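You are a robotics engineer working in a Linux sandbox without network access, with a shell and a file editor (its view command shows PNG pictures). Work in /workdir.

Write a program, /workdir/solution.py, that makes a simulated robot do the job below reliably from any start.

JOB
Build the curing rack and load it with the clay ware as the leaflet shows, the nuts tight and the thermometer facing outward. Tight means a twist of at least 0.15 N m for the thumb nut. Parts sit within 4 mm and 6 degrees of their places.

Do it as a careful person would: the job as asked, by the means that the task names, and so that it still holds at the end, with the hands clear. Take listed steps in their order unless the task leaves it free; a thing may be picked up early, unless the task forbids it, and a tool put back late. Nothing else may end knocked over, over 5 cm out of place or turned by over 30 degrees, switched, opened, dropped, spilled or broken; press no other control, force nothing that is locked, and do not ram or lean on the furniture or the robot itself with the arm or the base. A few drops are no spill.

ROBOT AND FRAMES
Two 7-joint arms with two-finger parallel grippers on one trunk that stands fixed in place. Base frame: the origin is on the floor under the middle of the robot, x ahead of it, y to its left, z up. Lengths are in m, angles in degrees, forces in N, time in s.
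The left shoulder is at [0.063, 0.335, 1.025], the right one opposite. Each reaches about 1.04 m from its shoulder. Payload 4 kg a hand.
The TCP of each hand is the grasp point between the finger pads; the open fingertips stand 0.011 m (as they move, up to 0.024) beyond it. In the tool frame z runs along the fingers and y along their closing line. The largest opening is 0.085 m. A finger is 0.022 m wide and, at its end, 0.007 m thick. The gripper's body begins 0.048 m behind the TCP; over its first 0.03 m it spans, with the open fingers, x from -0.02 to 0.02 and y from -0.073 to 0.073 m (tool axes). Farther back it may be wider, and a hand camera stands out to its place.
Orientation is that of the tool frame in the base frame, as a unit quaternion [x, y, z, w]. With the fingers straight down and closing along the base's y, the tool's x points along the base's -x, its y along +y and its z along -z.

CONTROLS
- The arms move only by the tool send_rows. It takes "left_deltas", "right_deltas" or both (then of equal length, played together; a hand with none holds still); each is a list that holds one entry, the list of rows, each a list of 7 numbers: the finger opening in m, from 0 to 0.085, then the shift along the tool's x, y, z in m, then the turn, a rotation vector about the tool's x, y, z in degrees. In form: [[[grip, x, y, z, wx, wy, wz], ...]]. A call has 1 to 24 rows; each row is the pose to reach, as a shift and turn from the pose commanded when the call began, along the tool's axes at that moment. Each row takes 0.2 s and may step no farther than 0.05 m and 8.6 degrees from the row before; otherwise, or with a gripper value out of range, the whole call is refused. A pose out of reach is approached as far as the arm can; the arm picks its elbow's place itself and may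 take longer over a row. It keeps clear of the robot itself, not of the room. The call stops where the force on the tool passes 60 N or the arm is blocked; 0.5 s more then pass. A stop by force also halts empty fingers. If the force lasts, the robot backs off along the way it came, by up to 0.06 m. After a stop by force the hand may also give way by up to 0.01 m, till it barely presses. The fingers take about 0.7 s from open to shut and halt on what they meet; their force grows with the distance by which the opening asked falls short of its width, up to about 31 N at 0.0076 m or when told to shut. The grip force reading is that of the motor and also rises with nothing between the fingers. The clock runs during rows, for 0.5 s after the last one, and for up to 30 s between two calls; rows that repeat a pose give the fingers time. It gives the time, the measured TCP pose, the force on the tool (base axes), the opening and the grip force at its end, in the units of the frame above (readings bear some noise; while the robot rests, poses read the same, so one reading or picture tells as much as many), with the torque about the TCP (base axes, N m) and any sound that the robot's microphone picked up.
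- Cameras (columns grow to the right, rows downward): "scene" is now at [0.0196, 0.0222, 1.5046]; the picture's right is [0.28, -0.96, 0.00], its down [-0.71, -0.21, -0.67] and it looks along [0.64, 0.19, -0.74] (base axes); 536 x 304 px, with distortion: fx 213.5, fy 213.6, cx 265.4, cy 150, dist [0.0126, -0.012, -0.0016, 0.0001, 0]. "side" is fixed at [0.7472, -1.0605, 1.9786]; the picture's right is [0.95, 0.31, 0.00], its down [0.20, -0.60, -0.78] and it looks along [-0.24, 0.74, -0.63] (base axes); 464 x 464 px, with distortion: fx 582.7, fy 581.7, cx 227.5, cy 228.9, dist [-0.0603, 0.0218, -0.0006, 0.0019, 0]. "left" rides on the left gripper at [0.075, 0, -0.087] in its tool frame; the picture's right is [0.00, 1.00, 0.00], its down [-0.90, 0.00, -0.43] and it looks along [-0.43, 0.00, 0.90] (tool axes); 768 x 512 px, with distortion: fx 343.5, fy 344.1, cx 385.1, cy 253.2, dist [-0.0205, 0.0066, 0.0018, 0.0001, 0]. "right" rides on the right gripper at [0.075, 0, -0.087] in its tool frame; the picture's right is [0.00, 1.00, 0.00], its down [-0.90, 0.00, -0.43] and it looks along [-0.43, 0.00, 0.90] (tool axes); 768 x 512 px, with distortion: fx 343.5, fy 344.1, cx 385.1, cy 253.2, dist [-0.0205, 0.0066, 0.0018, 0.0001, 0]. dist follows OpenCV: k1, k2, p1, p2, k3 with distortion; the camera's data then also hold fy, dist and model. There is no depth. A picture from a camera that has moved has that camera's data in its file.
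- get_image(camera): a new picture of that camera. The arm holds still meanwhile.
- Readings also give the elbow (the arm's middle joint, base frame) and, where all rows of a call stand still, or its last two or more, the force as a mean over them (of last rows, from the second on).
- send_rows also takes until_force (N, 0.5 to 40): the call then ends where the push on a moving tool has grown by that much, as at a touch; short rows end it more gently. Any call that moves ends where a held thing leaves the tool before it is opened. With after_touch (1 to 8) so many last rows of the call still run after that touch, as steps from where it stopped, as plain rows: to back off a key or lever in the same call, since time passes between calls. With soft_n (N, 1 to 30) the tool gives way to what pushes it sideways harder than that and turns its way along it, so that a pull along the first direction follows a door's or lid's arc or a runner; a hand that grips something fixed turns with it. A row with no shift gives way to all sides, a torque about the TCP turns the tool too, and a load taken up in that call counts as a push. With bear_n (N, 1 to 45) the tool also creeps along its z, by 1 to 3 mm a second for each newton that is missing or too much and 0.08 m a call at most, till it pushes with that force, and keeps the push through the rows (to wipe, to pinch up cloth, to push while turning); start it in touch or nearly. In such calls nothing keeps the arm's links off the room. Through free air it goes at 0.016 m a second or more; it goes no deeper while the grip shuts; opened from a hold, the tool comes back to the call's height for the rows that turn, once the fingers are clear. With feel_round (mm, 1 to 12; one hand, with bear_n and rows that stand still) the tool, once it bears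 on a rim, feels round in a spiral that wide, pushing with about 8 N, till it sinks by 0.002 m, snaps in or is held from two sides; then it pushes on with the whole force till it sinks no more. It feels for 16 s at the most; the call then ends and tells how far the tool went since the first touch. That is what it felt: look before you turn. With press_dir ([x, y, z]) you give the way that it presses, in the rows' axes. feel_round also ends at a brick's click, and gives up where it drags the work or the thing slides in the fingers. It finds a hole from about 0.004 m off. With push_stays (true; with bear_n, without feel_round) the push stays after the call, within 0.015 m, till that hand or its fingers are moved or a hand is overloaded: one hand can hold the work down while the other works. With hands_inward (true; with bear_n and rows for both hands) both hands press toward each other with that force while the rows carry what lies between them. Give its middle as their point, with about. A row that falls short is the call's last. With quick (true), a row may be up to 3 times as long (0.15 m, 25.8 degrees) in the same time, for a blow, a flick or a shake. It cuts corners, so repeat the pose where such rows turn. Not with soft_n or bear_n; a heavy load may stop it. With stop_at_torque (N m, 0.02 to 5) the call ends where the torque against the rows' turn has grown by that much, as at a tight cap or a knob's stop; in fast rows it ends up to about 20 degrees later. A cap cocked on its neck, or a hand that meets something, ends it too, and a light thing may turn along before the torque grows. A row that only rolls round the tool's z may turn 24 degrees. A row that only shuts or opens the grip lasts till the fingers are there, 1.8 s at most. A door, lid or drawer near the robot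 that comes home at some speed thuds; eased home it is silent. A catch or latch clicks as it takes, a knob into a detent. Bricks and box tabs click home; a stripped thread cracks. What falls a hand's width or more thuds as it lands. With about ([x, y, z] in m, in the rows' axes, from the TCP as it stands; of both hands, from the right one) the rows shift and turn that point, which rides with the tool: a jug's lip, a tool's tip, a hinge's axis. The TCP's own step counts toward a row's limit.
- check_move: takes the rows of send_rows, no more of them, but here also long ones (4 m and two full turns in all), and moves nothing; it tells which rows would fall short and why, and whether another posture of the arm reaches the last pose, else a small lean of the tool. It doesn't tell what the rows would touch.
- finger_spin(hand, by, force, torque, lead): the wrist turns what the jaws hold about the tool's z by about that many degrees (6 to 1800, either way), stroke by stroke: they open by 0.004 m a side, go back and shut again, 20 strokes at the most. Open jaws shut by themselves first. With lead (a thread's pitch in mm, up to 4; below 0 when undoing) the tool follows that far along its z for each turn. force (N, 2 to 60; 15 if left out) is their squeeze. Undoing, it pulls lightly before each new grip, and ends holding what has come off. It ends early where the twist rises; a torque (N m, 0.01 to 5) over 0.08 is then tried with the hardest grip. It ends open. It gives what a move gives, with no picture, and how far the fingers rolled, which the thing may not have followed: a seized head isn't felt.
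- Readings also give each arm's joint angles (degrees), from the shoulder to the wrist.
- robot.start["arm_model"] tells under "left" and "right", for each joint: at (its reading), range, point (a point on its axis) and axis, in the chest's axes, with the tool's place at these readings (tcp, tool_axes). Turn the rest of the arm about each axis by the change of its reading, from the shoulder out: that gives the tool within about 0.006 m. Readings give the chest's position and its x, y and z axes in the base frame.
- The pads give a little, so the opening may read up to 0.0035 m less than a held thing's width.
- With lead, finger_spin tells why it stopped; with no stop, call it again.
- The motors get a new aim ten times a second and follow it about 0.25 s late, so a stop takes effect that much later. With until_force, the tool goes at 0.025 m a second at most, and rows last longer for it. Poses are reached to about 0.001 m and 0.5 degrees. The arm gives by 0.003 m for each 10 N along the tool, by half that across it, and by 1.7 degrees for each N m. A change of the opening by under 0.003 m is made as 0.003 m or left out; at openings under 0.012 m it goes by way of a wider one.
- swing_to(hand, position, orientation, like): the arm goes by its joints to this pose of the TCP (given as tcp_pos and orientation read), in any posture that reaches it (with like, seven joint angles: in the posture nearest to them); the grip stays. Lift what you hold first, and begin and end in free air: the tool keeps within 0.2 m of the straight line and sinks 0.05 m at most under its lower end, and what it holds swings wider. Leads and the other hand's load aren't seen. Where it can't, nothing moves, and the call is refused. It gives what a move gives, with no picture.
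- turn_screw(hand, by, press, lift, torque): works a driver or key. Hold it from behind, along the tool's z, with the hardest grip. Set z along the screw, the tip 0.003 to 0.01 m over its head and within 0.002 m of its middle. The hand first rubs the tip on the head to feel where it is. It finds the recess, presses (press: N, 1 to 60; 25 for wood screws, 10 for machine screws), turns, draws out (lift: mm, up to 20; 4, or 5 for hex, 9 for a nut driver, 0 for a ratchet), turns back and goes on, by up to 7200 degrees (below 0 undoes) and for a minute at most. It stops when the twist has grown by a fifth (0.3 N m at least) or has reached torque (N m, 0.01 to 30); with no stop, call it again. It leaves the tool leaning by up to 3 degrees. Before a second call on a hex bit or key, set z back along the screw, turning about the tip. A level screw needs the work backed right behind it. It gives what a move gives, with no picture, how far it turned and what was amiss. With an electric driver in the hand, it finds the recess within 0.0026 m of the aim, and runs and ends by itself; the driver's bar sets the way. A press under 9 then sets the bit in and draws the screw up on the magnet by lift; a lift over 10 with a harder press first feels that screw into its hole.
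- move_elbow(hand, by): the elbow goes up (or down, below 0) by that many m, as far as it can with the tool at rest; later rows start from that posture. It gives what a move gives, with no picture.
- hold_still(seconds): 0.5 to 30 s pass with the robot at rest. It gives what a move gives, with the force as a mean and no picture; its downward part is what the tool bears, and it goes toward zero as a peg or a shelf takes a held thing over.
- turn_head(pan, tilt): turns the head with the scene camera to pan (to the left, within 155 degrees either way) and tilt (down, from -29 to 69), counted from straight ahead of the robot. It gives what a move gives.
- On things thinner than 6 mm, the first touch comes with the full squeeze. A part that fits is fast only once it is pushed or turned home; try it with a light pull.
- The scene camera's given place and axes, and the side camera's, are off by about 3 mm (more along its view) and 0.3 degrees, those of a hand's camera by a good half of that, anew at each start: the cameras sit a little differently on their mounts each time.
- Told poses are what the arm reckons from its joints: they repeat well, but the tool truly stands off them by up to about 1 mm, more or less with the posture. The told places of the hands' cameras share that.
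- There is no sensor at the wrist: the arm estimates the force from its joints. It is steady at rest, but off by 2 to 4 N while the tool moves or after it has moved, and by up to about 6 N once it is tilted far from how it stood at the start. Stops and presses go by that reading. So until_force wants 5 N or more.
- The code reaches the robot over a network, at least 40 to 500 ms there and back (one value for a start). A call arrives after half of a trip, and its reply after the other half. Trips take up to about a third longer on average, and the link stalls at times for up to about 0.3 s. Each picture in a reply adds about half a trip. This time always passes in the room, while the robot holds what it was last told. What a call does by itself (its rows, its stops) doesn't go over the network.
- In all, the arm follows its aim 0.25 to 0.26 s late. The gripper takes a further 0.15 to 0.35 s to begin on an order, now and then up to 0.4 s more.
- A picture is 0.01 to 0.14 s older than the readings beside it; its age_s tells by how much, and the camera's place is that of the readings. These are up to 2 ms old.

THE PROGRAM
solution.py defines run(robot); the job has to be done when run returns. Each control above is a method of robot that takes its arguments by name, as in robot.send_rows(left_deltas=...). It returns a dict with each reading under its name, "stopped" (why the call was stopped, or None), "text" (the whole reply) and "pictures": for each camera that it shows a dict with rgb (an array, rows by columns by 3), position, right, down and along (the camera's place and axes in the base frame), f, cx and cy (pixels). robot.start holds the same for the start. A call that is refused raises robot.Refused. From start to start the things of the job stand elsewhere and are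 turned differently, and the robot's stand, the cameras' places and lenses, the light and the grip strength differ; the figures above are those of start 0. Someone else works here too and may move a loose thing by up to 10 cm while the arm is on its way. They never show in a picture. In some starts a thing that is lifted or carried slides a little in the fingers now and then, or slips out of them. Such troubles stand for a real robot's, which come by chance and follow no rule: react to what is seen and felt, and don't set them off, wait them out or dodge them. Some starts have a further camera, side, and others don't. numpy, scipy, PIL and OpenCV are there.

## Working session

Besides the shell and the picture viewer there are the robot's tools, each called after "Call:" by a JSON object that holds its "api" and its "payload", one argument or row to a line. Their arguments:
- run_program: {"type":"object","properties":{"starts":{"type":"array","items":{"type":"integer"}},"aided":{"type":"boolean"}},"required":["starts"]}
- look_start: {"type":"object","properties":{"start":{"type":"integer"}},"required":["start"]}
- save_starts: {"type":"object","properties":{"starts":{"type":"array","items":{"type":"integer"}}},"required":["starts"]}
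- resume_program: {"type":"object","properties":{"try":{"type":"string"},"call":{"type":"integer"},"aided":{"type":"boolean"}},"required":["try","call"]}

Start 0 reads:
clock: 0.0
left_tcp_pos: [0.342, 0.1566, 1.1902]
left_orientation: [0.0, 1.0, 0.0, 0.001]
left_ft_force: [0.0, 0.0, 0.0]
left_ft_torque: [0.0, 0.0, 0.0]
left_width: 0.0851
left_gripper_force: 0.1
left_joint angles: [31.6, 2.9, 0.3, 77.1, 0.0, 99.9, 148.7]
left_elbow: [0.0809, 0.3231, 1.4449]
right_tcp_pos: [0.3196, -0.5627, 1.1302]
right_orientation: [-0.001, 1.0, 0.0, 0.0]
right_ft_force: [0.0, 0.0, 0.0]
right_ft_torque: [0.0, 0.0, 0.0]
right_width: 0.0851
right_gripper_force: 0.0
right_joint angles: [-31.2, 4.4, 12.1, 86.5, -0.9, 89.2, -136.7]
right_elbow: [0.0861, -0.352, 1.444]
chest position: [0.0001, 0.0002, 1.025]
chest axes: [[1.0, 0.0, 0.0], [0.0, 1.0, 0.0], [0.0, 0.0, 1.0]]
head pan, tilt: [16.4, 48.0]
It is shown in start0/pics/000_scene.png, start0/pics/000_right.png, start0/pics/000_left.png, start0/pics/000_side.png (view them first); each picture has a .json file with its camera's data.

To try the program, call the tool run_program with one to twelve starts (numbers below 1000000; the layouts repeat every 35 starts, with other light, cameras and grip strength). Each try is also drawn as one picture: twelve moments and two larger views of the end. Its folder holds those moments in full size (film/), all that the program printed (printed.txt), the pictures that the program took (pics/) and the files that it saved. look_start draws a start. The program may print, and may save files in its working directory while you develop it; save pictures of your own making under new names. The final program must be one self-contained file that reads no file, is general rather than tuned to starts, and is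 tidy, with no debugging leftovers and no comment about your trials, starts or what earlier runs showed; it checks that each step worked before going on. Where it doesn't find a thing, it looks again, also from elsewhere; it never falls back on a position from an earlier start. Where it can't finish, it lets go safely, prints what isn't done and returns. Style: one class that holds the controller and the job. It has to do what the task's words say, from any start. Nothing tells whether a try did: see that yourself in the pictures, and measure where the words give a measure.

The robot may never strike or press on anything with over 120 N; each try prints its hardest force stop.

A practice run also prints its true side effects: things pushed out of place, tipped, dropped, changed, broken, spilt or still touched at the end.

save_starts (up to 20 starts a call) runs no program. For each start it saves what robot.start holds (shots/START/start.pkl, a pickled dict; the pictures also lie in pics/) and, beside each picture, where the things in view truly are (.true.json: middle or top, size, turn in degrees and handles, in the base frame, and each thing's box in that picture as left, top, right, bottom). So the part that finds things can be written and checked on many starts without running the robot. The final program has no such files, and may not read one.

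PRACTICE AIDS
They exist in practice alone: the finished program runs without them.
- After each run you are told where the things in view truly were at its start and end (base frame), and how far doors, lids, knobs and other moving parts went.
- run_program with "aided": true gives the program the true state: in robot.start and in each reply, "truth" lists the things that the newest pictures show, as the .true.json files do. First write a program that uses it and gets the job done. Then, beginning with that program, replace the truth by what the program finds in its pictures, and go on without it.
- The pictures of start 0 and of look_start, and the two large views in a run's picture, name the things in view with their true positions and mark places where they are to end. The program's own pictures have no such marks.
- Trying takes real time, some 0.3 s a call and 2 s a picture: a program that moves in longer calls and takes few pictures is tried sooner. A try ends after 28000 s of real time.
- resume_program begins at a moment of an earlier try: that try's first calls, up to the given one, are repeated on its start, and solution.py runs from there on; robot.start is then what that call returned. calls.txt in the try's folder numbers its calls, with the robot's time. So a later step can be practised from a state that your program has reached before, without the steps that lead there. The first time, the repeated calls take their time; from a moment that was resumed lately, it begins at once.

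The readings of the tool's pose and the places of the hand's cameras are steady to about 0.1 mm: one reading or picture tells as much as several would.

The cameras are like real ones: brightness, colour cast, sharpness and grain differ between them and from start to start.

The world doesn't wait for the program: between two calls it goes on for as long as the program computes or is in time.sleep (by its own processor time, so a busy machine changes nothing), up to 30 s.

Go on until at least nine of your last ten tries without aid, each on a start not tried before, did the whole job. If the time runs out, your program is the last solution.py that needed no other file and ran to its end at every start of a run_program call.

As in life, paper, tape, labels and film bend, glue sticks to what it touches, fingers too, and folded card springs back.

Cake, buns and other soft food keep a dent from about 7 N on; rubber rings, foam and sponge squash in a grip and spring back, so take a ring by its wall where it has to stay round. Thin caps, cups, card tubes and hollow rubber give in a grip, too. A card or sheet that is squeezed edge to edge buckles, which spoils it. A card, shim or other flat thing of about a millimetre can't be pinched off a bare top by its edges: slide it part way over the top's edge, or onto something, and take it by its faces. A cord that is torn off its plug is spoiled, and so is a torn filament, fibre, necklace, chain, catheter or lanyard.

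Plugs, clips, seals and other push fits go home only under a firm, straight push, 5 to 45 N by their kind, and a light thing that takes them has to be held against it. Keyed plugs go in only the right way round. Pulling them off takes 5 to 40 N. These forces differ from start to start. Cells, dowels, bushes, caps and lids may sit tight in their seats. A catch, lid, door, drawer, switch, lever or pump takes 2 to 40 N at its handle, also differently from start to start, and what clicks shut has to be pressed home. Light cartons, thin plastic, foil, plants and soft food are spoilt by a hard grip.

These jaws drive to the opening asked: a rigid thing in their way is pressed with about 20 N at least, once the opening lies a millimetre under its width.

```bash
cd /workdir; ls -laR . | head -60; cat start0/pics/*.json; nproc; python3 -V; free -g
```

```text
.:
total 16
drwxr-xr-x  4 agent agent 4096 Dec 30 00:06 .
drwxr-xr-x 22 root  root  4096 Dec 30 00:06 ..
drwxr-xr-x  2 agent agent 4096 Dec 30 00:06 pics
drwxr-xr-x  3 agent agent 4096 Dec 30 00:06 start0

./pics:
total 8
drwxr-xr-x 2 agent agent 4096 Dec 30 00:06 .
drwxr-xr-x 4 agent agent 4096 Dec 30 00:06 ..

./start0:
total 12
drwxr-xr-x 3 agent agent 4096 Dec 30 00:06 .
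drwxr-xr-x 4 agent agent 4096 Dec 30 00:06 ..
drwxr-xr-x 2 agent agent 4096 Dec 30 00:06 pics

./start0/pics:
total 1712
drwxr-xr-x 2 agent agent   4096 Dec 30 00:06 .
drwxr-xr-x 3 agent agent   4096 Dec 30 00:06 ..
-rw-r--r-- 1 agent agent    273 Jan  1  1970 000_left.json
-rw-r--r-- 1 agent agent 494628 Jan  1  1970 000_left.png
-rw-r--r-- 1 agent agent    274 Jan  1  1970 000_right.json
-rw-r--r-- 1 agent agent 540609 Jan  1  1970 000_right.png
-rw-r--r-- 1 agent agent    275 Jan  1  1970 000_scene.json
-rw-r--r-- 1 agent agent 291006 Jan  1  1970 000_scene.png
-rw-r--r-- 1 agent agent    274 Jan  1  1970 000_side.json
-rw-r--r-- 1 agent agent 393892 Jan  1  1970 000_side.png
{"position": [0.2676, 0.156, 1.2777], "right": [-0.0016, 1.0, -0.0002], "down": [0.9019, 0.0016, 0.4319], "along": [0.4319, 0.0005, -0.9019], "f": 343.5, "cx": 385.1, "cy": 253.2, "fy": 344.1, "dist": [-0.0205, 0.0066, 0.0018, 0.0001, 0], "model": "radial", "age_s": 0.018}{"position": [0.2443, -0.5637, 1.2171], "right": [-0.0025, 1.0, 0.0006], "down": [0.9027, 0.0019, 0.4303], "along": [0.4303, 0.0016, -0.9027], "f": 343.5, "cx": 385.1, "cy": 253.2, "fy": 344.1, "dist": [-0.0205, 0.0066, 0.0018, 0.0001, 0], "model": "radial", "age_s": 0.034}{"position": [0.0196, 0.0222, 1.5046], "right": [0.2821, -0.9594, 0.0], "down": [-0.7135, -0.2098, -0.6685], "along": [0.6413, 0.1886, -0.7437], "f": 213.5, "cx": 265.4, "cy": 150.0, "fy": 213.6, "dist": [0.0126, -0.012, -0.0016, 0.0001, 0], "model": "radial", "age_s": 0.03}{"position": [0.7472, -1.0605, 1.9786], "right": [0.95, 0.3123, 0.0], "down": [0.1969, -0.599, -0.7762], "along": [-0.2424, 0.7374, -0.6305], "f": 582.7, "cx": 227.5, "cy": 228.9, "fy": 581.7, "dist": [-0.0603, 0.0218, -0.0006, 0.0019, 0], "model": "radial", "age_s": 0.069}2
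Python 3.13.15
               total        used        free      shared  buff/cache   available
Mem:               3           0           3           0           0           3
Swap:              0           0           0
```

View /workdir/start0/pics/000_scene.png

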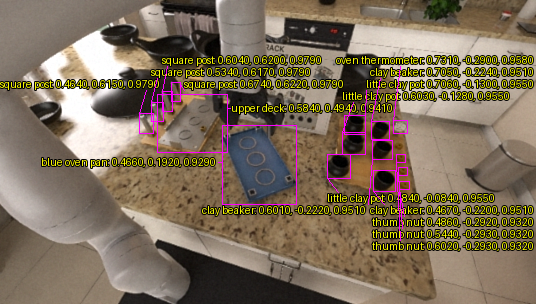

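View /workdir/start0/pics/000_right.png

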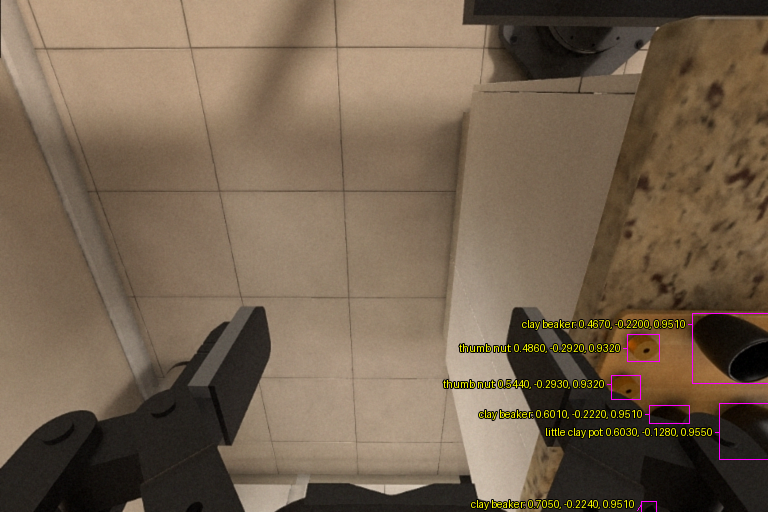

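View /workdir/start0/pics/000_left.png

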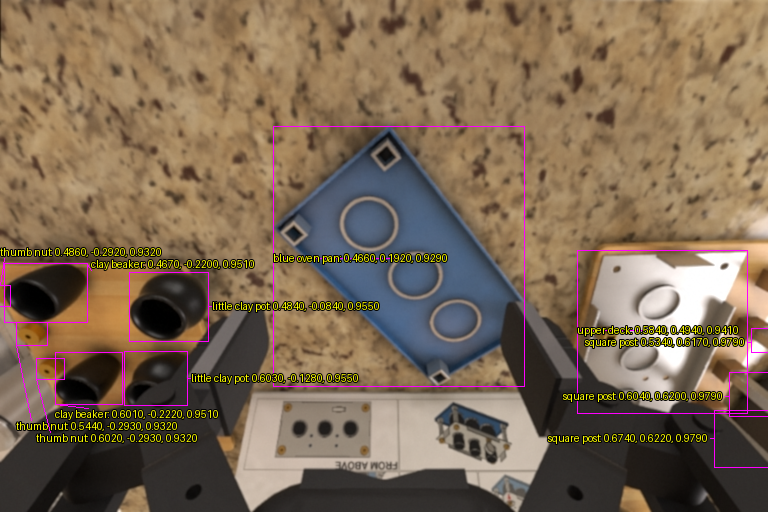

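View /workdir/start0/pics/000_side.png

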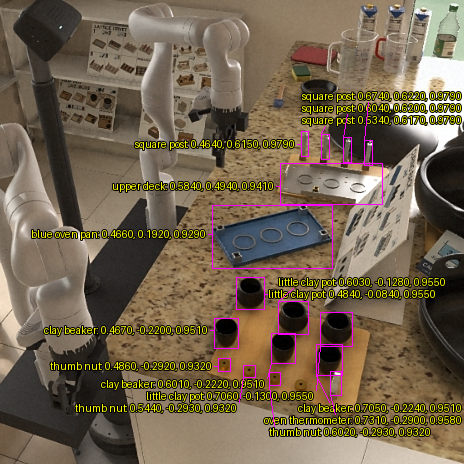

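Call:
{"api": "save_starts", "payload": {
  "starts": [0,1,2,3,4,5,6,7,8,9,10,11]
}}

```text
shots/0: start.pkl, pics/000_scene.true.json, pics/000_right.true.json, pics/000_left.true.json, pics/000_side.true.json
shots/1: start.pkl, pics/000_scene.true.json, pics/000_right.true.json, pics/000_left.true.json, pics/000_side.true.json
shots/2: start.pkl, pics/000_scene.true.json, pics/000_right.true.json, pics/000_left.true.json, pics/000_side.true.json
shots/3: start.pkl, pics/000_scene.true.json, pics/000_right.true.json, pics/000_left.true.json, pics/000_side.true.json
shots/4: start.pkl, pics/000_scene.true.json, pics/000_right.true.json, pics/000_left.true.json, pics/000_side.true.json
shots/5: start.pkl, pics/000_scene.true.json, pics/000_right.true.json, pics/000_left.true.json, pics/000_side.true.json
shots/6: start.pkl, pics/000_scene.true.json, pics/000_right.true.json, pics/000_left.true.json, pics/000_side.true.json
shots/7: start.pkl, pics/000_scene.true.json, pics/000_right.true.json, pics/000_left.true.json, pics/000_side.true.json
shots/8: start.pkl, pics/000_scene.true.json, pics/000_right.true.json, pics/000_left.true.json, pics/000_side.true.json
shots/9: start.pkl, pics/000_scene.true.json, pics/000_right.true.json, pics/000_left.true.json, pics/000_side.true.json
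shots/10: start.pkl, pics/000_scene.true.json, pics/000_right.true.json, pics/000_left.true.json, pics/000_side.true.json
shots/11: start.pkl, pics/000_scene.true.json, pics/000_right.true.json, pics/000_left.true.json, pics/000_side.true.json
```

Call:
{"api": "look_start", "payload": {
  "start": 1
}}

```text
clock: 0.0
left_tcp_pos: [0.441, 0.1286, 1.1303]
left_orientation: [0.0, 1.0, 0.0, 0.0]
left_ft_force: [0.0, 0.0, 0.0]
left_ft_torque: [0.0, 0.0, 0.0]
left_width: 0.0852
left_gripper_force: 0.1
left_joint angles: [4.8, 19.3, -34.9, 71.0, 10.9, 92.8, 142.4]
left_elbow: [0.196, 0.3249, 1.423]
right_tcp_pos: [0.3623, -0.2837, 1.1659]
right_orientation: [0.0, 1.0, 0.0, 0.0]
right_ft_force: [0.0, 0.0, 0.0]
right_ft_torque: [0.0, 0.0, 0.0]
right_width: 0.0852
right_gripper_force: 0.0
right_joint angles: [108.2, -21.9, 69.7, 87.1, 20.8, 100.1, 143.9]
right_elbow: [0.1157, -0.4711, 1.4179]
chest position: [0.0001, 0.0001, 1.0248]
chest axes: [[1.0, -0.0002, 0.0], [0.0002, 1.0, 0.0], [0.0, 0.0, 1.0]]
head pan, tilt: [8.0, 47.2]
pictures: runs/002_start1/pics/000_scene.png, runs/002_start1/pics/000_right.png, runs/002_start1/pics/000_left.png, runs/002_start1/pics/000_side.png
```

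```bash
cd /workdir; cat shots/0/pics/000_side.true.json; echo; python3 -c "
import pickle
s=pickle.load(open('shots/0/start.pkl','rb'))
for k,v in s.items():
    if k=='pictures':
        for c,p in v.items(): print(c,{a:(b if a!='rgb' else b.shape) for a,b in p.items()})
    else: print(k,repr(v))
"; ls shots/0/pics; pip list 2>/dev/null
```

```text
{"time_s": 0.0, "things": [{"name": "blue oven pan", "centre": [0.466, 0.192, 0.929], "size": [0.3, 0.165, 0.028], "yaw": -140.0, "tilt": 0, "foot_top_z": [0.915, 0.943], "box": [212, 205, 332, 268]}, {"name": "upper deck", "centre": [0.584, 0.494, 0.941], "size": [0.3, 0.165, 0.032], "yaw": 2.0, "tilt": 0, "foot_top_z": [0.925, 0.957], "box": [280, 163, 382, 204]}, {"name": "square post", "centre": [0.464, 0.615, 0.979], "size": [0.014, 0.014, 0.108], "yaw": -88.0, "tilt": 0, "foot_top_z": [0.925, 1.033], "box": [301, 131, 308, 156]}, {"name": "square post", "centre": [0.534, 0.617, 0.979], "size": [0.014, 0.014, 0.108], "yaw": -88.0, "tilt": 0, "foot_top_z": [0.925, 1.033], "box": [321, 134, 329, 159]}, {"name": "square post", "centre": [0.604, 0.62, 0.979], "size": [0.014, 0.014, 0.108], "yaw": -88.0, "tilt": 0, "foot_top_z": [0.925, 1.033], "box": [343, 137, 351, 162]}, {"name": "square post", "centre": [0.674, 0.622, 0.979], "size": [0.014, 0.014, 0.108], "yaw": -88.0, "tilt": 0, "foot_top_z": [0.925, 1.033], "box": [364, 140, 372, 165]}, {"name": "little clay pot", "centre": [0.484, -0.084, 0.955], "size": [0.073, 0.073, 0.061], "yaw": -152.0, "tilt": 0, "foot_top_z": [0.925, 0.986], "box": [236, 277, 264, 309]}, {"name": "clay beaker", "centre": [0.467, -0.22, 0.951], "size": [0.055, 0.055, 0.052], "yaw": 115.0, "tilt": 0, "foot_top_z": [0.925, 0.977], "box": [214, 318, 238, 348]}, {"name": "little clay pot", "centre":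 [0.603, -0.128, 0.955], "size": [0.073, 0.073, 0.061], "yaw": -91.0, "tilt": 0, "foot_top_z": [0.925, 0.986], "box": [278, 301, 308, 334]}, {"name": "clay beaker", "centre": [0.601, -0.222, 0.951], "size": [0.055, 0.055, 0.052], "yaw": -91.0, "tilt": 0, "foot_top_z": [0.925, 0.977], "box": [271, 333, 295, 363]}, {"name": "little clay pot", "centre": [0.706, -0.13, 0.955], "size": [0.073, 0.073, 0.061], "yaw": -91.0, "tilt": 0, "foot_top_z": [0.925, 0.986], "box": [320, 312, 352, 346]}, {"name": "clay beaker", "centre": [0.705, -0.224, 0.951], "size": [0.055, 0.055, 0.052], "yaw": -91.0, "tilt": 0, "foot_top_z": [0.925, 0.977], "box": [316, 344, 342, 375]}, {"name": "oven thermometer", "centre": [0.731, -0.29, 0.958], "size": [0.044, 0.014, 0.067], "yaw": -91.0, "tilt": 0, "foot_top_z": [0.925, 0.992], "box": [330, 371, 341, 395]}, {"name": "thumb nut", "centre": [0.486, -0.292, 0.932], "size": [0.026, 0.026, 0.015], "yaw": -91.0, "tilt": 0, "foot_top_z": [0.925, 0.94], "box": [218, 358, 230, 371]}, {"name": "thumb nut", "centre": [0.544, -0.293, 0.932], "size": [0.026, 0.026, 0.015], "yaw": -91.0, "tilt": 0, "foot_top_z": [0.925, 0.94], "box": [243, 365, 255, 377]}, {"name": "thumb nut", "centre": [0.602, -0.293, 0.932], "size": [0.026, 0.026, 0.015], "yaw": -91.0, "tilt": 0, "foot_top_z": [0.925, 0.94], "box": [269, 372, 280, 385]}]}
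stopped None
text 'clock: 0.0\nleft_tcp_pos: [0.342, 0.1566, 1.1902]\nleft_orientation: [0.0, 1.0, 0.0, 0.001]\nleft_ft_force: [0.0, 0.0, 0.0]\nleft_ft_torque: [0.0, 0.0, 0.0]\nleft_width: 0.0851\nleft_gripper_force: 0.1\nleft_joint angles: [31.6, 2.9, 0.3, 77.1, 0.0, 99.9, 148.7]\nleft_elbow: [0.0809, 0.3231, 1.4449]\nright_tcp_pos: [0.3196, -0.5627, 1.1302]\nright_orientation: [-0.001, 1.0, 0.0, 0.0]\nright_ft_force: [0.0, 0.0, 0.0]\nright_ft_torque: [0.0, 0.0, 0.0]\nright_width: 0.0851\nright_gripper_force: 0.0\nright_joint angles: [-31.2, 4.4, 12.1, 86.5, -0.9, 89.2, -136.7]\nright_elbow: [0.0861, -0.352, 1.444]\nchest position: [0.0001, 0.0002, 1.025]\nchest axes: [[1.0, 0.0, 0.0], [0.0, 1.0, 0.0], [0.0, 0.0, 1.0]]\nhead pan, tilt: [16.4, 48.0]'
clock 0.0
left_tcp_pos [0.342, 0.1566, 1.1902]
left_orientation [0.0, 1.0, 0.0, 0.001]
left_ft_force [0.0, 0.0, 0.0]
left_ft_torque [0.0, 0.0, 0.0]
left_width 0.0851
left_gripper_force 0.1
left_joint angles [31.6, 2.9, 0.3, 77.1, 0.0, 99.9, 148.7]
left_elbow [0.0809, 0.3231, 1.4449]
right_tcp_pos [0.3196, -0.5627, 1.1302]
right_orientation [-0.001, 1.0, 0.0, 0.0]
right_ft_force [0.0, 0.0, 0.0]
right_ft_torque [0.0, 0.0, 0.0]
right_width 0.0851
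right_gripper_force 0.0
right_joint angles [-31.2, 4.4, 12.1, 86.5, -0.9, 89.2, -136.7]
right_elbow [0.0861, -0.352, 1.444]
chest position [0.0001, 0.0002, 1.025]
chest axes [[1.0, 0.0, 0.0], [0.0, 1.0, 0.0], [0.0, 0.0, 1.0]]
head pan, tilt [16.4, 48.0]
scene {'position': array([0.0196, 0.0222, 1.5046]), 'right': array([ 0.2821, -0.9594,  0.    ]), 'down': array([-0.7135, -0.2098, -0.6685]), 'along': array([ 0.6413,  0.1886, -0.7437]), 'f': 213.5, 'cx': 265.4, 'cy': 150.0, 'fy': 213.6, 'dist': array([ 0.0126, -0.012 , -0.0016,  0.0001,  0.    ]), 'model': 'radial', 'age_s': 0.03, 'rgb': (304, 536, 3)}
right {'position': array([ 0.2443, -0.5637,  1.2171]), 'right': array([-2.5e-03,  1.0e+00,  6.0e-04]), 'down': array([0.9027, 0.0019, 0.4303]), 'along': array([ 0.4303,  0.0016, -0.9027]), 'f': 343.5, 'cx': 385.1, 'cy': 253.2, 'fy': 344.1, 'dist': array([-0.0205,  0.0066,  0.0018,  0.0001,  0.    ]), 'model': 'radial', 'age_s': 0.034, 'rgb': (512, 768, 3)}
left {'position': array([0.2676, 0.156 , 1.2777]), 'right': array([-1.6e-03,  1.0e+00, -2.0e-04]), 'down': array([0.9019, 0.0016, 0.4319]), 'along': array([ 4.319e-01,  5.000e-04, -9.019e-01]), 'f': 343.5, 'cx': 385.1, 'cy': 253.2, 'fy': 344.1, 'dist': array([-0.0205,  0.0066,  0.0018,  0.0001,  0.    ]), 'model': 'radial', 'age_s': 0.018, 'rgb': (512, 768, 3)}
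side {'position': array([ 0.7472, -1.0605,  1.9786]), 'right': array([0.95  , 0.3123, 0.    ]), 'down': array([ 0.1969, -0.599 , -0.7762]), 'along': array([-0.2424,  0.7374, -0.6305]), 'f': 582.7, 'cx': 227.5, 'cy': 228.9, 'fy': 581.7, 'dist': array([-0.0603,  0.0218, -0.0006,  0.0019,  0.    ]), 'model': 'radial', 'age_s': 0.069, 'rgb': (464, 464, 3)}
arm_model {'left': {'at': [31.63, 2.88, 0.3, 77.15, 0.02, 99.89, 148.66], 'range': [[-175.0, 175.0], [-126.0, 126.0], [-175.0, 175.0], [2.0, 145.0], [-175.0, 175.0], [-117.0, 117.0], [-175.0, 175.0]], 'point': [[0.06, 0.33, -0.1284], [0.0628, 0.3346, 0.0], [0.0751, 0.3345, 0.2101], [0.0808, 0.3235, 0.4202], [0.2528, 0.2113, 0.4563], [0.3418, 0.1569, 0.4747], [0.342, 0.1567, 0.3072]], 'axis': [[0.0, 0.0, -1.0], [0.5245, 0.8514, 0.0], [0.0427, -0.0263, 0.9987], [0.5201, 0.8541, 0.0003], [0.8412, -0.5123, 0.1732], [0.52, 0.8541, 0.0005], [0.0015, -0.0003, -1.0]], 'slides': [False, False, False, False, False, False, False], 'tcp': [0.3422, 0.1566, 0.1652], 'tool_axes': [[-1.0, 0.0, -0.0015], [0.0, 1.0, -0.0003], [0.0015, -0.0003, -1.0]]}, 'right': {'at': [-31.24, 4.44, 12.06, 86.48, -0.92, 89.2, -136.67], 'range': [[-175.0, 175.0], [-126.0, 126.0], [-175.0, 175.0], [2.0, 145.0], [-175.0, 175.0], [-117.0, 117.0], [-175.0, 175.0]], 'point': [[0.06, -0.33, -0.1284], [0.0572, -0.3346, 0.0], [0.0678, -0.3485, 0.2097], [0.0861, -0.3523, 0.4194], [0.2422, -0.4905, 0.4163], [0.3195, -0.563, 0.4147], [0.3195, -0.5628, 0.2473]], 'axis': [[0.0, 0.0, 1.0], [0.5186, 0.855, 0.0], [-0.0662, 0.0402, -0.997], [0.6852, 0.7282, -0.0162], [-0.728, 0.6854, 0.0144], [0.6855, 0.7281, -0.0001], [0.0004, -0.0002, 1.0]], 'slides': [False, False, False, False, False, False, False], 'tcp': [0.3195, -0.5628, 0.1052], 'tool_axes': [[-1.0, -0.001, 0.0004],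 [-0.001, 1.0, 0.0002], [-0.0004, 0.0002, -1.0]]}}
000_left.json
000_left.png
000_left.true.json
000_right.json
000_right.png
000_right.true.json
000_scene.json
000_scene.png
000_scene.true.json
000_side.json
000_side.png
000_side.true.json
```

View /workdir/runs/002_start1/pics/000_left.png

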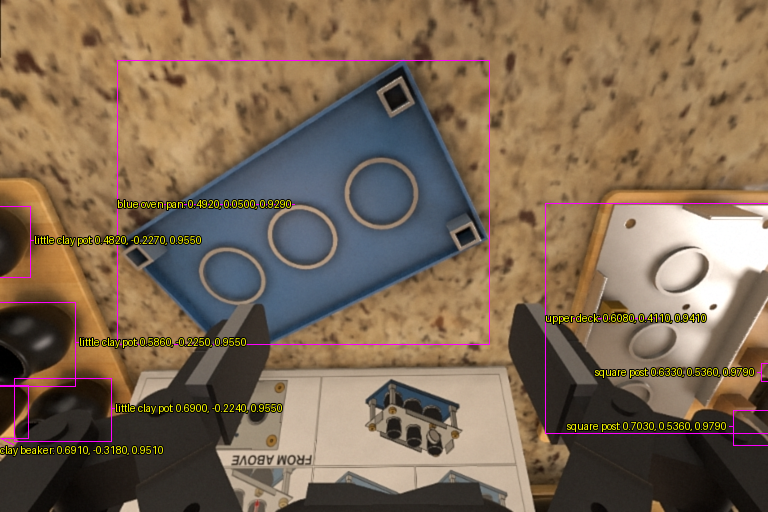

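View /workdir/runs/002_start1/pics/000_side.png

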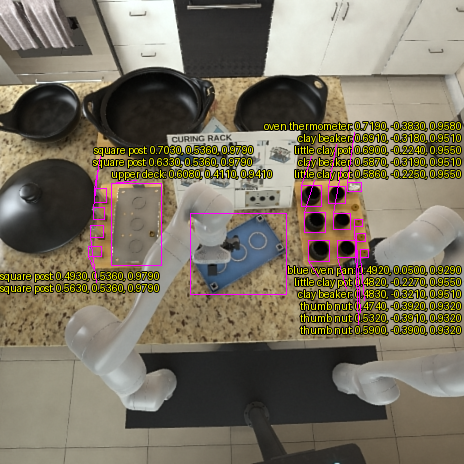

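Call:
{"api": "save_starts", "payload": {
  "starts": [12,13,14,15,16,17,18,19,20,21,22,23,24,25,26,27,28,29,30,31]
}}

```text
shots/12: start.pkl, pics/000_scene.true.json, pics/000_right.true.json, pics/000_left.true.json, pics/000_side.true.json
shots/13: start.pkl, pics/000_scene.true.json, pics/000_right.true.json, pics/000_left.true.json, pics/000_side.true.json
shots/14: start.pkl, pics/000_scene.true.json, pics/000_right.true.json, pics/000_left.true.json, pics/000_side.true.json
shots/15: start.pkl, pics/000_scene.true.json, pics/000_right.true.json, pics/000_left.true.json, pics/000_side.true.json
shots/16: start.pkl, pics/000_scene.true.json, pics/000_right.true.json, pics/000_left.true.json, pics/000_side.true.json
shots/17: start.pkl, pics/000_scene.true.json, pics/000_right.true.json, pics/000_left.true.json, pics/000_side.true.json
shots/18: start.pkl, pics/000_scene.true.json, pics/000_right.true.json, pics/000_left.true.json, pics/000_side.true.json
shots/19: start.pkl, pics/000_scene.true.json, pics/000_right.true.json, pics/000_left.true.json, pics/000_side.true.json
shots/20: start.pkl, pics/000_scene.true.json, pics/000_right.true.json, pics/000_left.true.json, pics/000_side.true.json
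shots/21: start.pkl, pics/000_scene.true.json, pics/000_right.true.json, pics/000_left.true.json, pics/000_side.true.json
shots/22: start.pkl, pics/000_scene.true.json, pics/000_right.true.json, pics/000_left.true.json, pics/000_side.true.json
shots/23: start.pkl, pics/000_scene.true.json, pics/000_right.true.json, pics/000_left.true.json, pics/000_side.true.json
shots/24: start.pkl, pics/000_scene.true.json, pics/000_right.true.json, pics/000_left.true.json, pics/000_side.true.json
shots/25: start.pkl, pics/000_scene.true.json, pics/000_right.true.json, pics/000_left.true.json, pics/000_side.true.json
shots/26: start.pkl, pics/000_scene.true.json, pics/000_right.true.json, pics/000_left.true.json, pics/000_side.true.json
shots/27: start.pkl, pics/000_scene.true.json, pics/000_right.true.json, pics/000_left.true.json, pics/000_side.true.json
shots/28: start.pkl, pics/000_scene.true.json, pics/000_right.true.json, pics/000_left.true.json, pics/000_side.true.json
shots/29: start.pkl, pics/000_scene.true.json, pics/000_right.true.json, pics/000_left.true.json, pics/000_side.true.json
shots/30: start.pkl, pics/000_scene.true.json, pics/000_right.true.json, pics/000_left.true.json, pics/000_side.true.json
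shots/31: start.pkl, pics/000_scene.true.json, pics/000_right.true.json, pics/000_left.true.json, pics/000_side.true.json
```

Call:
{"api": "save_starts", "payload": {
  "starts": [32,33,34,35,36,70]
}}

```text
shots/32: start.pkl, pics/000_scene.true.json, pics/000_right.true.json, pics/000_left.true.json, pics/000_side.true.json
shots/33: start.pkl, pics/000_scene.true.json, pics/000_right.true.json, pics/000_left.true.json, pics/000_side.true.json
shots/34: start.pkl, pics/000_scene.true.json, pics/000_right.true.json, pics/000_left.true.json, pics/000_side.true.json
shots/35: start.pkl, pics/000_scene.true.json, pics/000_right.true.json, pics/000_left.true.json, pics/000_side.true.json
shots/36: start.pkl, pics/000_scene.true.json, pics/000_right.true.json, pics/000_left.true.json, pics/000_side.true.json
shots/70: start.pkl, pics/000_scene.true.json, pics/000_right.true.json, pics/000_left.true.json, pics/000_side.true.json
```

```bash
cd /workdir; mkdir -p dev; cat > dev/truth.py <<'E'
import json,glob,numpy as np,pickle
def truth(s):
    out=[]
    for f in glob.glob(f'/workdir/shots/{s}/pics/*.true.json'):
        for t in json.load(open(f))['things']:
            if not any(o['name']==t['name'] and np.allclose(o['centre'],t['centre'],atol=.002) for o in out): out.append(t)
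    return out
def start(s): return pickle.load(open(f'/workdir/shots/{s}/start.pkl','rb'))
E
cd dev; python3 -c "
from truth import *
for s in list(range(37))+[70]:
    T=truth(s); st=start(s)
    print('==',s,list(st['pictures']),st['left_tcp_pos'],st['right_tcp_pos'],st['head pan, tilt'],st['chest position'])
    for n in sorted(set(t['name'] for t in T)):
        L=[t for t in T if t['name']==n]
        print('  ',n,L[0]['size'],'z',L[0]['foot_top_z'],' '.join('(%.3f,%.3f,%d)'%(t['centre'][0],t['centre'][1],t['yaw']) for t in L))
" > all.txt; head -120 all.txt
```

```text
== 0 ['scene', 'right', 'left', 'side'] [0.342, 0.1566, 1.1902] [0.3196, -0.5627, 1.1302] [16.4, 48.0] [0.0001, 0.0002, 1.025]
   blue oven pan [0.3, 0.165, 0.028] z [0.915, 0.943] (0.466,0.192,-140)
   clay beaker [0.055, 0.055, 0.052] z [0.925, 0.977] (0.467,-0.220,115) (0.601,-0.222,-91) (0.705,-0.224,-91)
   little clay pot [0.073, 0.073, 0.061] z [0.925, 0.986] (0.484,-0.084,-152) (0.603,-0.128,-91) (0.706,-0.130,-91)
   oven thermometer [0.044, 0.014, 0.067] z [0.925, 0.992] (0.731,-0.290,-91)
   square post [0.014, 0.014, 0.108] z [0.925, 1.033] (0.464,0.615,-88) (0.534,0.617,-88) (0.604,0.620,-88) (0.674,0.622,-88)
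   thumb nut [0.026, 0.026, 0.015] z [0.925, 0.94] (0.486,-0.292,-91) (0.544,-0.293,-91) (0.602,-0.293,-91)
   upper deck [0.3, 0.165, 0.032] z [0.925, 0.957] (0.584,0.494,2)
== 1 ['scene', 'right', 'left', 'side'] [0.441, 0.1286, 1.1303] [0.3623, -0.2837, 1.1659] [8.0, 47.2] [0.0001, 0.0001, 1.0248]
   blue oven pan [0.3, 0.165, 0.028] z [0.915, 0.943] (0.492,0.050,119)
   clay beaker [0.055, 0.055, 0.052] z [0.925, 0.977] (0.483,-0.321,-89) (0.587,-0.319,-89) (0.691,-0.318,-89)
   little clay pot [0.073, 0.073, 0.061] z [0.925, 0.986] (0.482,-0.227,-89) (0.586,-0.225,-89) (0.690,-0.224,-89)
   oven thermometer [0.044, 0.014, 0.067] z [0.925, 0.992] (0.719,-0.383,-89)
   square post [0.014, 0.014, 0.108] z [0.925, 1.033] (0.493,0.536,-90) (0.563,0.536,-90) (0.633,0.536,-90) (0.703,0.536,-90)
   thumb nut [0.026, 0.026, 0.015] z [0.925, 0.94] (0.474,-0.392,-89) (0.532,-0.391,-89) (0.590,-0.390,-89)
   upper deck [0.3, 0.165, 0.032] z [0.925, 0.957] (0.608,0.411,0)
== 2 ['scene', 'right', 'left', 'side'] [0.3999, 0.2266, 1.1719] [0.3525, -0.1309, 1.2056] [12.5, 44.0] [-0.0001, -0.0, 1.025]
   blue oven pan [0.3, 0.165, 0.028] z [0.915, 0.943] (0.514,0.230,92)
   clay beaker [0.055, 0.055, 0.052] z [0.925, 0.977] (0.492,-0.208,-88) (0.628,-0.213,6) (0.700,-0.200,-88)
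   little clay pot [0.073, 0.073, 0.061] z [0.911, 0.991] (0.493,-0.046,95) (0.592,-0.110,-88) (0.723,-0.105,20)
   oven thermometer [0.044, 0.014, 0.067] z [0.925, 0.992] (0.729,-0.265,-88)
   square post [0.014, 0.014, 0.108] z [0.925, 1.033] (0.479,0.621,-88) (0.549,0.623,-88) (0.619,0.626,-88) (0.688,0.629,-88)
   thumb nut [0.026, 0.026, 0.015] z [0.925, 0.94] (0.485,-0.279,-88) (0.543,-0.277,-88) (0.601,-0.275,-88)
   upper deck [0.3, 0.165, 0.032] z [0.925, 0.957] (0.599,0.500,2)
== 3 ['scene', 'right', 'left', 'side'] [0.3694, 0.0734, 1.1298] [0.3787, -0.2625, 1.1307] [4.2, 46.6] [-0.0002, -0.0001, 1.0247]
   blue oven pan [0.3, 0.165, 0.028] z [0.915, 0.943] (0.470,0.042,-91)
   clay beaker [0.055, 0.055, 0.052] z [0.925, 0.977] (0.495,-0.342,-90) (0.582,-0.347,9) (0.728,-0.336,167)
   little clay pot [0.073, 0.073, 0.061] z [0.925, 0.986] (0.462,-0.215,-164) (0.599,-0.248,-90) (0.703,-0.248,-90)
   oven thermometer [0.044, 0.014, 0.067] z [0.925, 0.992] (0.730,-0.408,-90)
   square post [0.014, 0.014, 0.108] z [0.925, 1.033] (0.480,0.467,-90) (0.550,0.467,-90) (0.620,0.467,-90) (0.690,0.467,-90)
   thumb nut [0.026, 0.026, 0.015] z [0.925, 0.94] (0.485,-0.413,-90) (0.543,-0.413,-90) (0.601,-0.413,-90)
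   upper deck [0.3, 0.165, 0.032] z [0.925, 0.957] (0.595,0.342,0)
== 4 ['scene', 'right', 'left', 'side'] [0.3546, 0.124, 1.1665] [0.3873, -0.2481, 1.1778] [7.0, 47.2] [-0.0003, -0.0, 1.0249]
   blue oven pan [0.3, 0.165, 0.028] z [0.915, 0.943] (0.463,0.059,-140)
   clay beaker [0.055, 0.055, 0.052] z [0.925, 0.977] (0.470,-0.291,-5) (0.599,-0.292,-90) (0.703,-0.292,-90)
   little clay pot [0.073, 0.073, 0.061] z [0.925, 0.986] (0.473,-0.170,155) (0.599,-0.198,-90) (0.703,-0.198,-90)
   oven thermometer [0.044, 0.014, 0.067] z [0.925, 0.992] (0.730,-0.358,-90)
   square post [0.014, 0.014, 0.108] z [0.925, 1.033] (0.485,0.518,-88) (0.555,0.521,-88) (0.625,0.524,-88) (0.695,0.526,-88)
   thumb nut [0.026, 0.026, 0.015] z [0.925, 0.94] (0.485,-0.363,-90) (0.543,-0.363,-90) (0.601,-0.363,-90)
   upper deck [0.3, 0.165, 0.032] z [0.925, 0.957] (0.605,0.398,2)
== 5 ['scene', 'right', 'left', 'side'] [0.3274, 0.1842, 1.2022] [0.4264, -0.1714, 1.1303] [17.3, 45.0] [0.0, -0.0001, 1.0249]
   blue oven pan [0.3, 0.165, 0.028] z [0.915, 0.943] (0.490,0.251,174)
   clay beaker [0.055, 0.055, 0.052] z [0.915, 0.967] (0.475,0.089,114) (0.599,-0.192,-90) (0.703,-0.192,-90)
   little clay pot [0.073, 0.073, 0.061] z [0.925, 0.986] (0.470,-0.059,2) (0.573,-0.089,100) (0.703,-0.098,-90)
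   oven thermometer [0.044, 0.014, 0.067] z [0.925, 0.992] (0.730,-0.258,-90)
   square post [0.014, 0.014, 0.108] z [0.925, 1.033] (0.471,0.626,-90) (0.541,0.627,-90) (0.611,0.627,-90) (0.681,0.628,-90)
   thumb nut [0.026, 0.026, 0.015] z [0.925, 0.94] (0.485,-0.263,-90) (0.543,-0.263,-90) (0.601,-0.263,-90)
   upper deck [0.3, 0.165, 0.032] z [0.925, 0.957] (0.587,0.502,0)
== 6 ['scene', 'right', 'left', 'side'] [0.4386, 0.1393, 1.1304] [0.3912, -0.2424, 1.1306] [6.4, 49.8] [-0.0001, 0.0002, 1.0249]
   blue oven pan [0.3, 0.165, 0.028] z [0.915, 0.943] (0.461,0.102,174)
   clay beaker [0.055, 0.055, 0.052] z [0.925, 0.977] (0.475,-0.296,4) (0.618,-0.287,-90) (0.700,-0.297,-90)
   little clay pot [0.073, 0.073, 0.061] z [0.925, 0.986] (0.468,-0.171,-72) (0.595,-0.204,-90) (0.699,-0.203,-90)
   oven thermometer [0.044, 0.014, 0.067] z [0.925, 0.992] (0.727,-0.363,-90)
   square post [0.014, 0.014, 0.108] z [0.925, 1.033] (0.475,0.525,-90) (0.545,0.525,-90) (0.615,0.525,-90) (0.685,0.525,-90)
   thumb nut [0.026, 0.026, 0.015] z [0.925, 0.94] (0.482,-0.369,-90) (0.540,-0.369,-90) (0.598,-0.369,-90)
   upper deck [0.3, 0.165, 0.032] z [0.925, 0.957] (0.589,0.400,0)
== 7 ['scene', 'right', 'left', 'side'] [0.3714, 0.0582, 1.1287] [0.3897, -0.2435, 1.129] [4.5, 45.7] [-0.0001, 0.0002, 1.0249]
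   blue oven pan [0.3, 0.165, 0.028] z [0.915, 0.943] (0.537,0.088,-84)
   clay beaker [0.055, 0.055, 0.052] z [0.925, 0.977] (0.498,-0.309,-92) (0.602,-0.313,-92) (0.706,-0.316,-92)
   little clay pot [0.073, 0.073, 0.061] z [0.925, 0.986] (0.483,-0.226,95) (0.594,-0.222,-96) (0.709,-0.222,-92)
   oven thermometer [0.044, 0.014, 0.067] z [0.925, 0.992] (0.731,-0.383,-92)
   square post [0.014, 0.014, 0.108] z [0.925, 1.033] (0.488,0.525,-92) (0.558,0.523,-92) (0.628,0.521,-92) (0.698,0.519,-92)
   thumb nut [0.026, 0.026, 0.015] z [0.925, 0.94] (0.486,-0.380,-92) (0.544,-0.382,-92) (0.602,-0.384,-92)
   upper deck [0.3, 0.165, 0.032] z [0.925, 0.957] (0.599,0.397,-2)
== 8 ['scene', 'right', 'left', 'side'] [0.3509, 0.136, 1.2053] [0.3105, -0.213, 1.2103] [3.8, 44.9] [0.0002, -0.0002, 1.0249]
   blue oven pan [0.3, 0.165, 0.028] z [0.915, 0.943] (0.549,0.119,-93)
   clay beaker [0.055, 0.055, 0.052] z [0.925, 0.977] (0.487,-0.268,93) (0.626,-0.320,118) (0.709,-0.323,-90)
   little clay pot [0.073, 0.073, 0.061] z [0.915, 0.976] (0.511,-0.100,75) (0.606,-0.228,-90) (0.710,-0.229,-90)
   oven thermometer [0.044, 0.014, 0.067] z [0.925, 0.992] (0.735,-0.389,-90)
   square post [0.014, 0.014, 0.108] z [0.925, 1.033] (0.495,0.513,-90) (0.565,0.513,-90) (0.635,0.513,-90) (0.705,0.513,-90)
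   thumb nut [0.026, 0.026, 0.015] z [0.925, 0.94] (0.490,-0.392,-90) (0.548,-0.393,-90) (0.606,-0.393,-90)
   upper deck [0.3, 0.165, 0.032] z [0.925, 0.957] (0.610,0.388,0)
== 9 ['scene', 'right', 'left', 'side'] [0.4241, 0.1771, 1.1302] [0.2935, -0.5907, 1.1662] [12.0, 49.7] [0.0001, -0.0, 1.0247]
   blue oven pan [0.3, 0.165, 0.028] z [0.915, 0.943] (0.478,0.087,-132)
   clay beaker [0.055, 0.055, 0.052] z [0.925, 0.977] (0.472,-0.253,156) (0.587,-0.265,-92) (0.691,-0.268,-92)
   little clay pot [0.073, 0.073, 0.061] z [0.925, 0.986] (0.483,-0.133,1) (0.590,-0.171,-92) (0.694,-0.174,-92)
   oven thermometer [0.044, 0.014, 0.067] z [0.925, 0.992] (0.716,-0.335,-92)
   square post [0.014, 0.014, 0.108] z [0.925, 1.033] (0.495,0.563,-90) (0.565,0.563,-90) (0.635,0.563,-90) (0.705,0.563,-90)
   thumb nut [0.026, 0.026, 0.015] z [0.925, 0.94] (0.471,-0.333,-92) (0.529,-0.335,-92) (0.587,-0.336,-92)
   upper deck [0.3, 0.165, 0.032] z [0.925, 0.957] (0.610,0.438,0)
== 10 ['scene', 'right', 'left', 'side'] [0.3478, 0.1431, 1.1582] [0.4164, -0.1944, 1.1549] [8.6, 47.3] [-0.0, -0.0001, 1.0249]
   blue oven pan [0.3, 0.165, 0.028] z [0.915, 0.943] (0.472,0.174,-70)
   clay beaker [0.055, 0.055, 0.052] z [0.925, 0.977] (0.477,-0.268,-91) (0.581,-0.269,-91) (0.685,-0.271,-91)
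   little clay pot [0.073, 0.073, 0.061] z [0.925, 0.986] (0.478,-0.174,-91) (0.582,-0.175,-91) (0.686,-0.177,-91)
   oven thermometer [0.044, 0.014, 0.067] z [0.925, 0.992] (0.711,-0.337,-91)
   square post [0.014, 0.014, 0.108] z [0.925, 1.033] (0.481,0.575,-88) (0.551,0.577,-88) (0.621,0.580,-88) (0.691,0.582,-88)
   thumb nut [0.026, 0.026, 0.015] z [0.925, 0.94] (0.466,-0.339,-91) (0.524,-0.340,-91) (0.582,-0.340,-91)
   upper deck [0.3, 0.165, 0.032] z [0.925, 0.957] (0.600,0.454,2)
== 11 ['scene', 'right', 'left', 'side'] [0.3635, 0.0971, 1.1493] [0.3919, -0.2403, 1.1664] [10.8, 44.0] [-0.0002, -0.0001, 1.025]
   blue oven pan [0.3, 0.165, 0.028] z [0.915, 0.943] (0.549,0.161,-90)
   clay beaker [0.055, 0.055, 0.052] z [0.925, 0.977] (0.474,-0.268,-91) (0.604,-0.266,1) (0.682,-0.270,-91)
   little clay pot [0.073, 0.073, 0.061] z [0.925, 0.986] (0.475,-0.174,-91) (0.579,-0.175,-91) (0.683,-0.176,-91)
   oven thermometer [0.044, 0.014, 0.067] z [0.925, 0.992] (0.708,-0.336,-91)
   square post [0.014, 0.014, 0.108] z [0.925, 1.033] (0.503,0.583,-91) (0.573,0.582,-91) (0.643,0.581,-91) (0.713,0.581,-91)
   thumb nut [0.026, 0.026, 0.015] z [0.925, 0.94] (0.463,-0.339,-91) (0.521,-0.339,-91) (0.579,-0.340,-91)
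   upper deck [0.3, 0.165, 0.032] z [0.925, 0.957] (0.617,0.457,-1)
== 12 ['scene', 'right', 'left', 'side'] [0.3515, 0.1342, 1.1985] [0.3253, -0.1902, 1.2123] [6.3, 48.1] [-0.0001, 0.0, 1.0248]
   blue oven pan [0.3, 0.165, 0.028] z [0.915, 0.943] (0.495,0.071,-67)
   clay beaker [0.055, 0.055, 0.052] z [0.925, 0.977] (0.492,-0.307,-87) (0.613,-0.294,-80) (0.700,-0.297,-87)
   little clay pot [0.073, 0.073, 0.061] z [0.925, 0.986] (0.470,-0.172,17) (0.591,-0.208,-87) (0.695,-0.203,-87)
   oven thermometer [0.044, 0.014, 0.067] z [0.925, 0.992] (0.730,-0.361,-87)
   square post [0.014, 0.014, 0.108] z [0.925, 1.033] (0.501,0.522,-89) (0.571,0.523,-89) (0.641,0.524,-89) (0.711,0.524,-89)
   thumb nut [0.026, 0.026, 0.015] z [0.925, 0.94] (0.486,-0.379,-87) (0.544,-0.376,-87) (0.602,-0.373,-87)
   upper deck [0.3, 0.165, 0.032] z [0.925, 0.957] (0.617,0.398,1)
== 13 ['scene', 'right', 'left', 'side'] [0.3716, 0.058, 1.1301] [0.3546, -0.2929, 1.1737] [2.5, 47.2] [-0.0, 0.0001, 1.0248]
   blue oven pan [0.3, 0.165, 0.028] z [0.915, 0.943] (0.485,0.046,113)
   clay beaker [0.055, 0.055, 0.052] z [0.925, 0.977] (0.510,-0.351,-18) (0.610,-0.361,-125) (0.690,-0.365,-95)
   little clay pot [0.073, 0.073, 0.061] z [0.925, 0.986] (0.490,-0.255,-95) (0.594,-0.263,-95) (0.698,-0.272,-95)
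   oven thermometer [0.044, 0.014, 0.067] z [0.925, 0.992] (0.712,-0.433,-95)
   square post [0.014, 0.014, 0.108] z [0.925, 1.033] (0.495,0.463,-90) (0.565,0.463,-90) (0.635,0.463,-90) (0.705,0.463,-90)
   thumb nut [0.026, 0.026, 0.015] z [0.925, 0.94] (0.467,-0.419,-95) (0.525,-0.423,-95) (0.583,-0.428,-95)
   upper deck [0.3, 0.165, 0.032] z [0.925, 0.957] (0.610,0.338,0)
== 14 ['scene', 'right', 'left', 'side'] [0.3713, 0.0601, 1.1285] [0.3413, -0.3079, 1.2302] [-2.5, 45.8] [0.0, -0.0, 1.0248]
   blue oven pan [0.3, 0.165, 0.028] z [0.915, 0.943] (0.536,0.012,-96)
   clay beaker [0.055, 0.055, 0.052] z [0.925, 0.977] (0.491,-0.413,-87) (0.612,-0.357,172) (0.699,-0.404,-87)
   little clay pot [0.073, 0.073, 0.061] z [0.925, 0.986] (0.487,-0.319,-87) (0.590,-0.248,17) (0.694,-0.310,-87)
   oven thermometer [0.044, 0.014, 0.067] z [0.925, 0.992] (0.729,-0.468,-87)
   square post [0.014, 0.014, 0.108] z [0.925, 1.033] (0.495,0.422,-88) (0.565,0.425,-88) (0.635,0.428,-88) (0.705,0.431,-88)
   thumb nut [0.026, 0.026, 0.015] z [0.925, 0.94] (0.484,-0.484,-87) (0.542,-0.482,-87) (0.600,-0.479,-87)
   upper deck [0.3, 0.165, 0.032] z [0.925, 0.957] (0.615,0.302,2)
```

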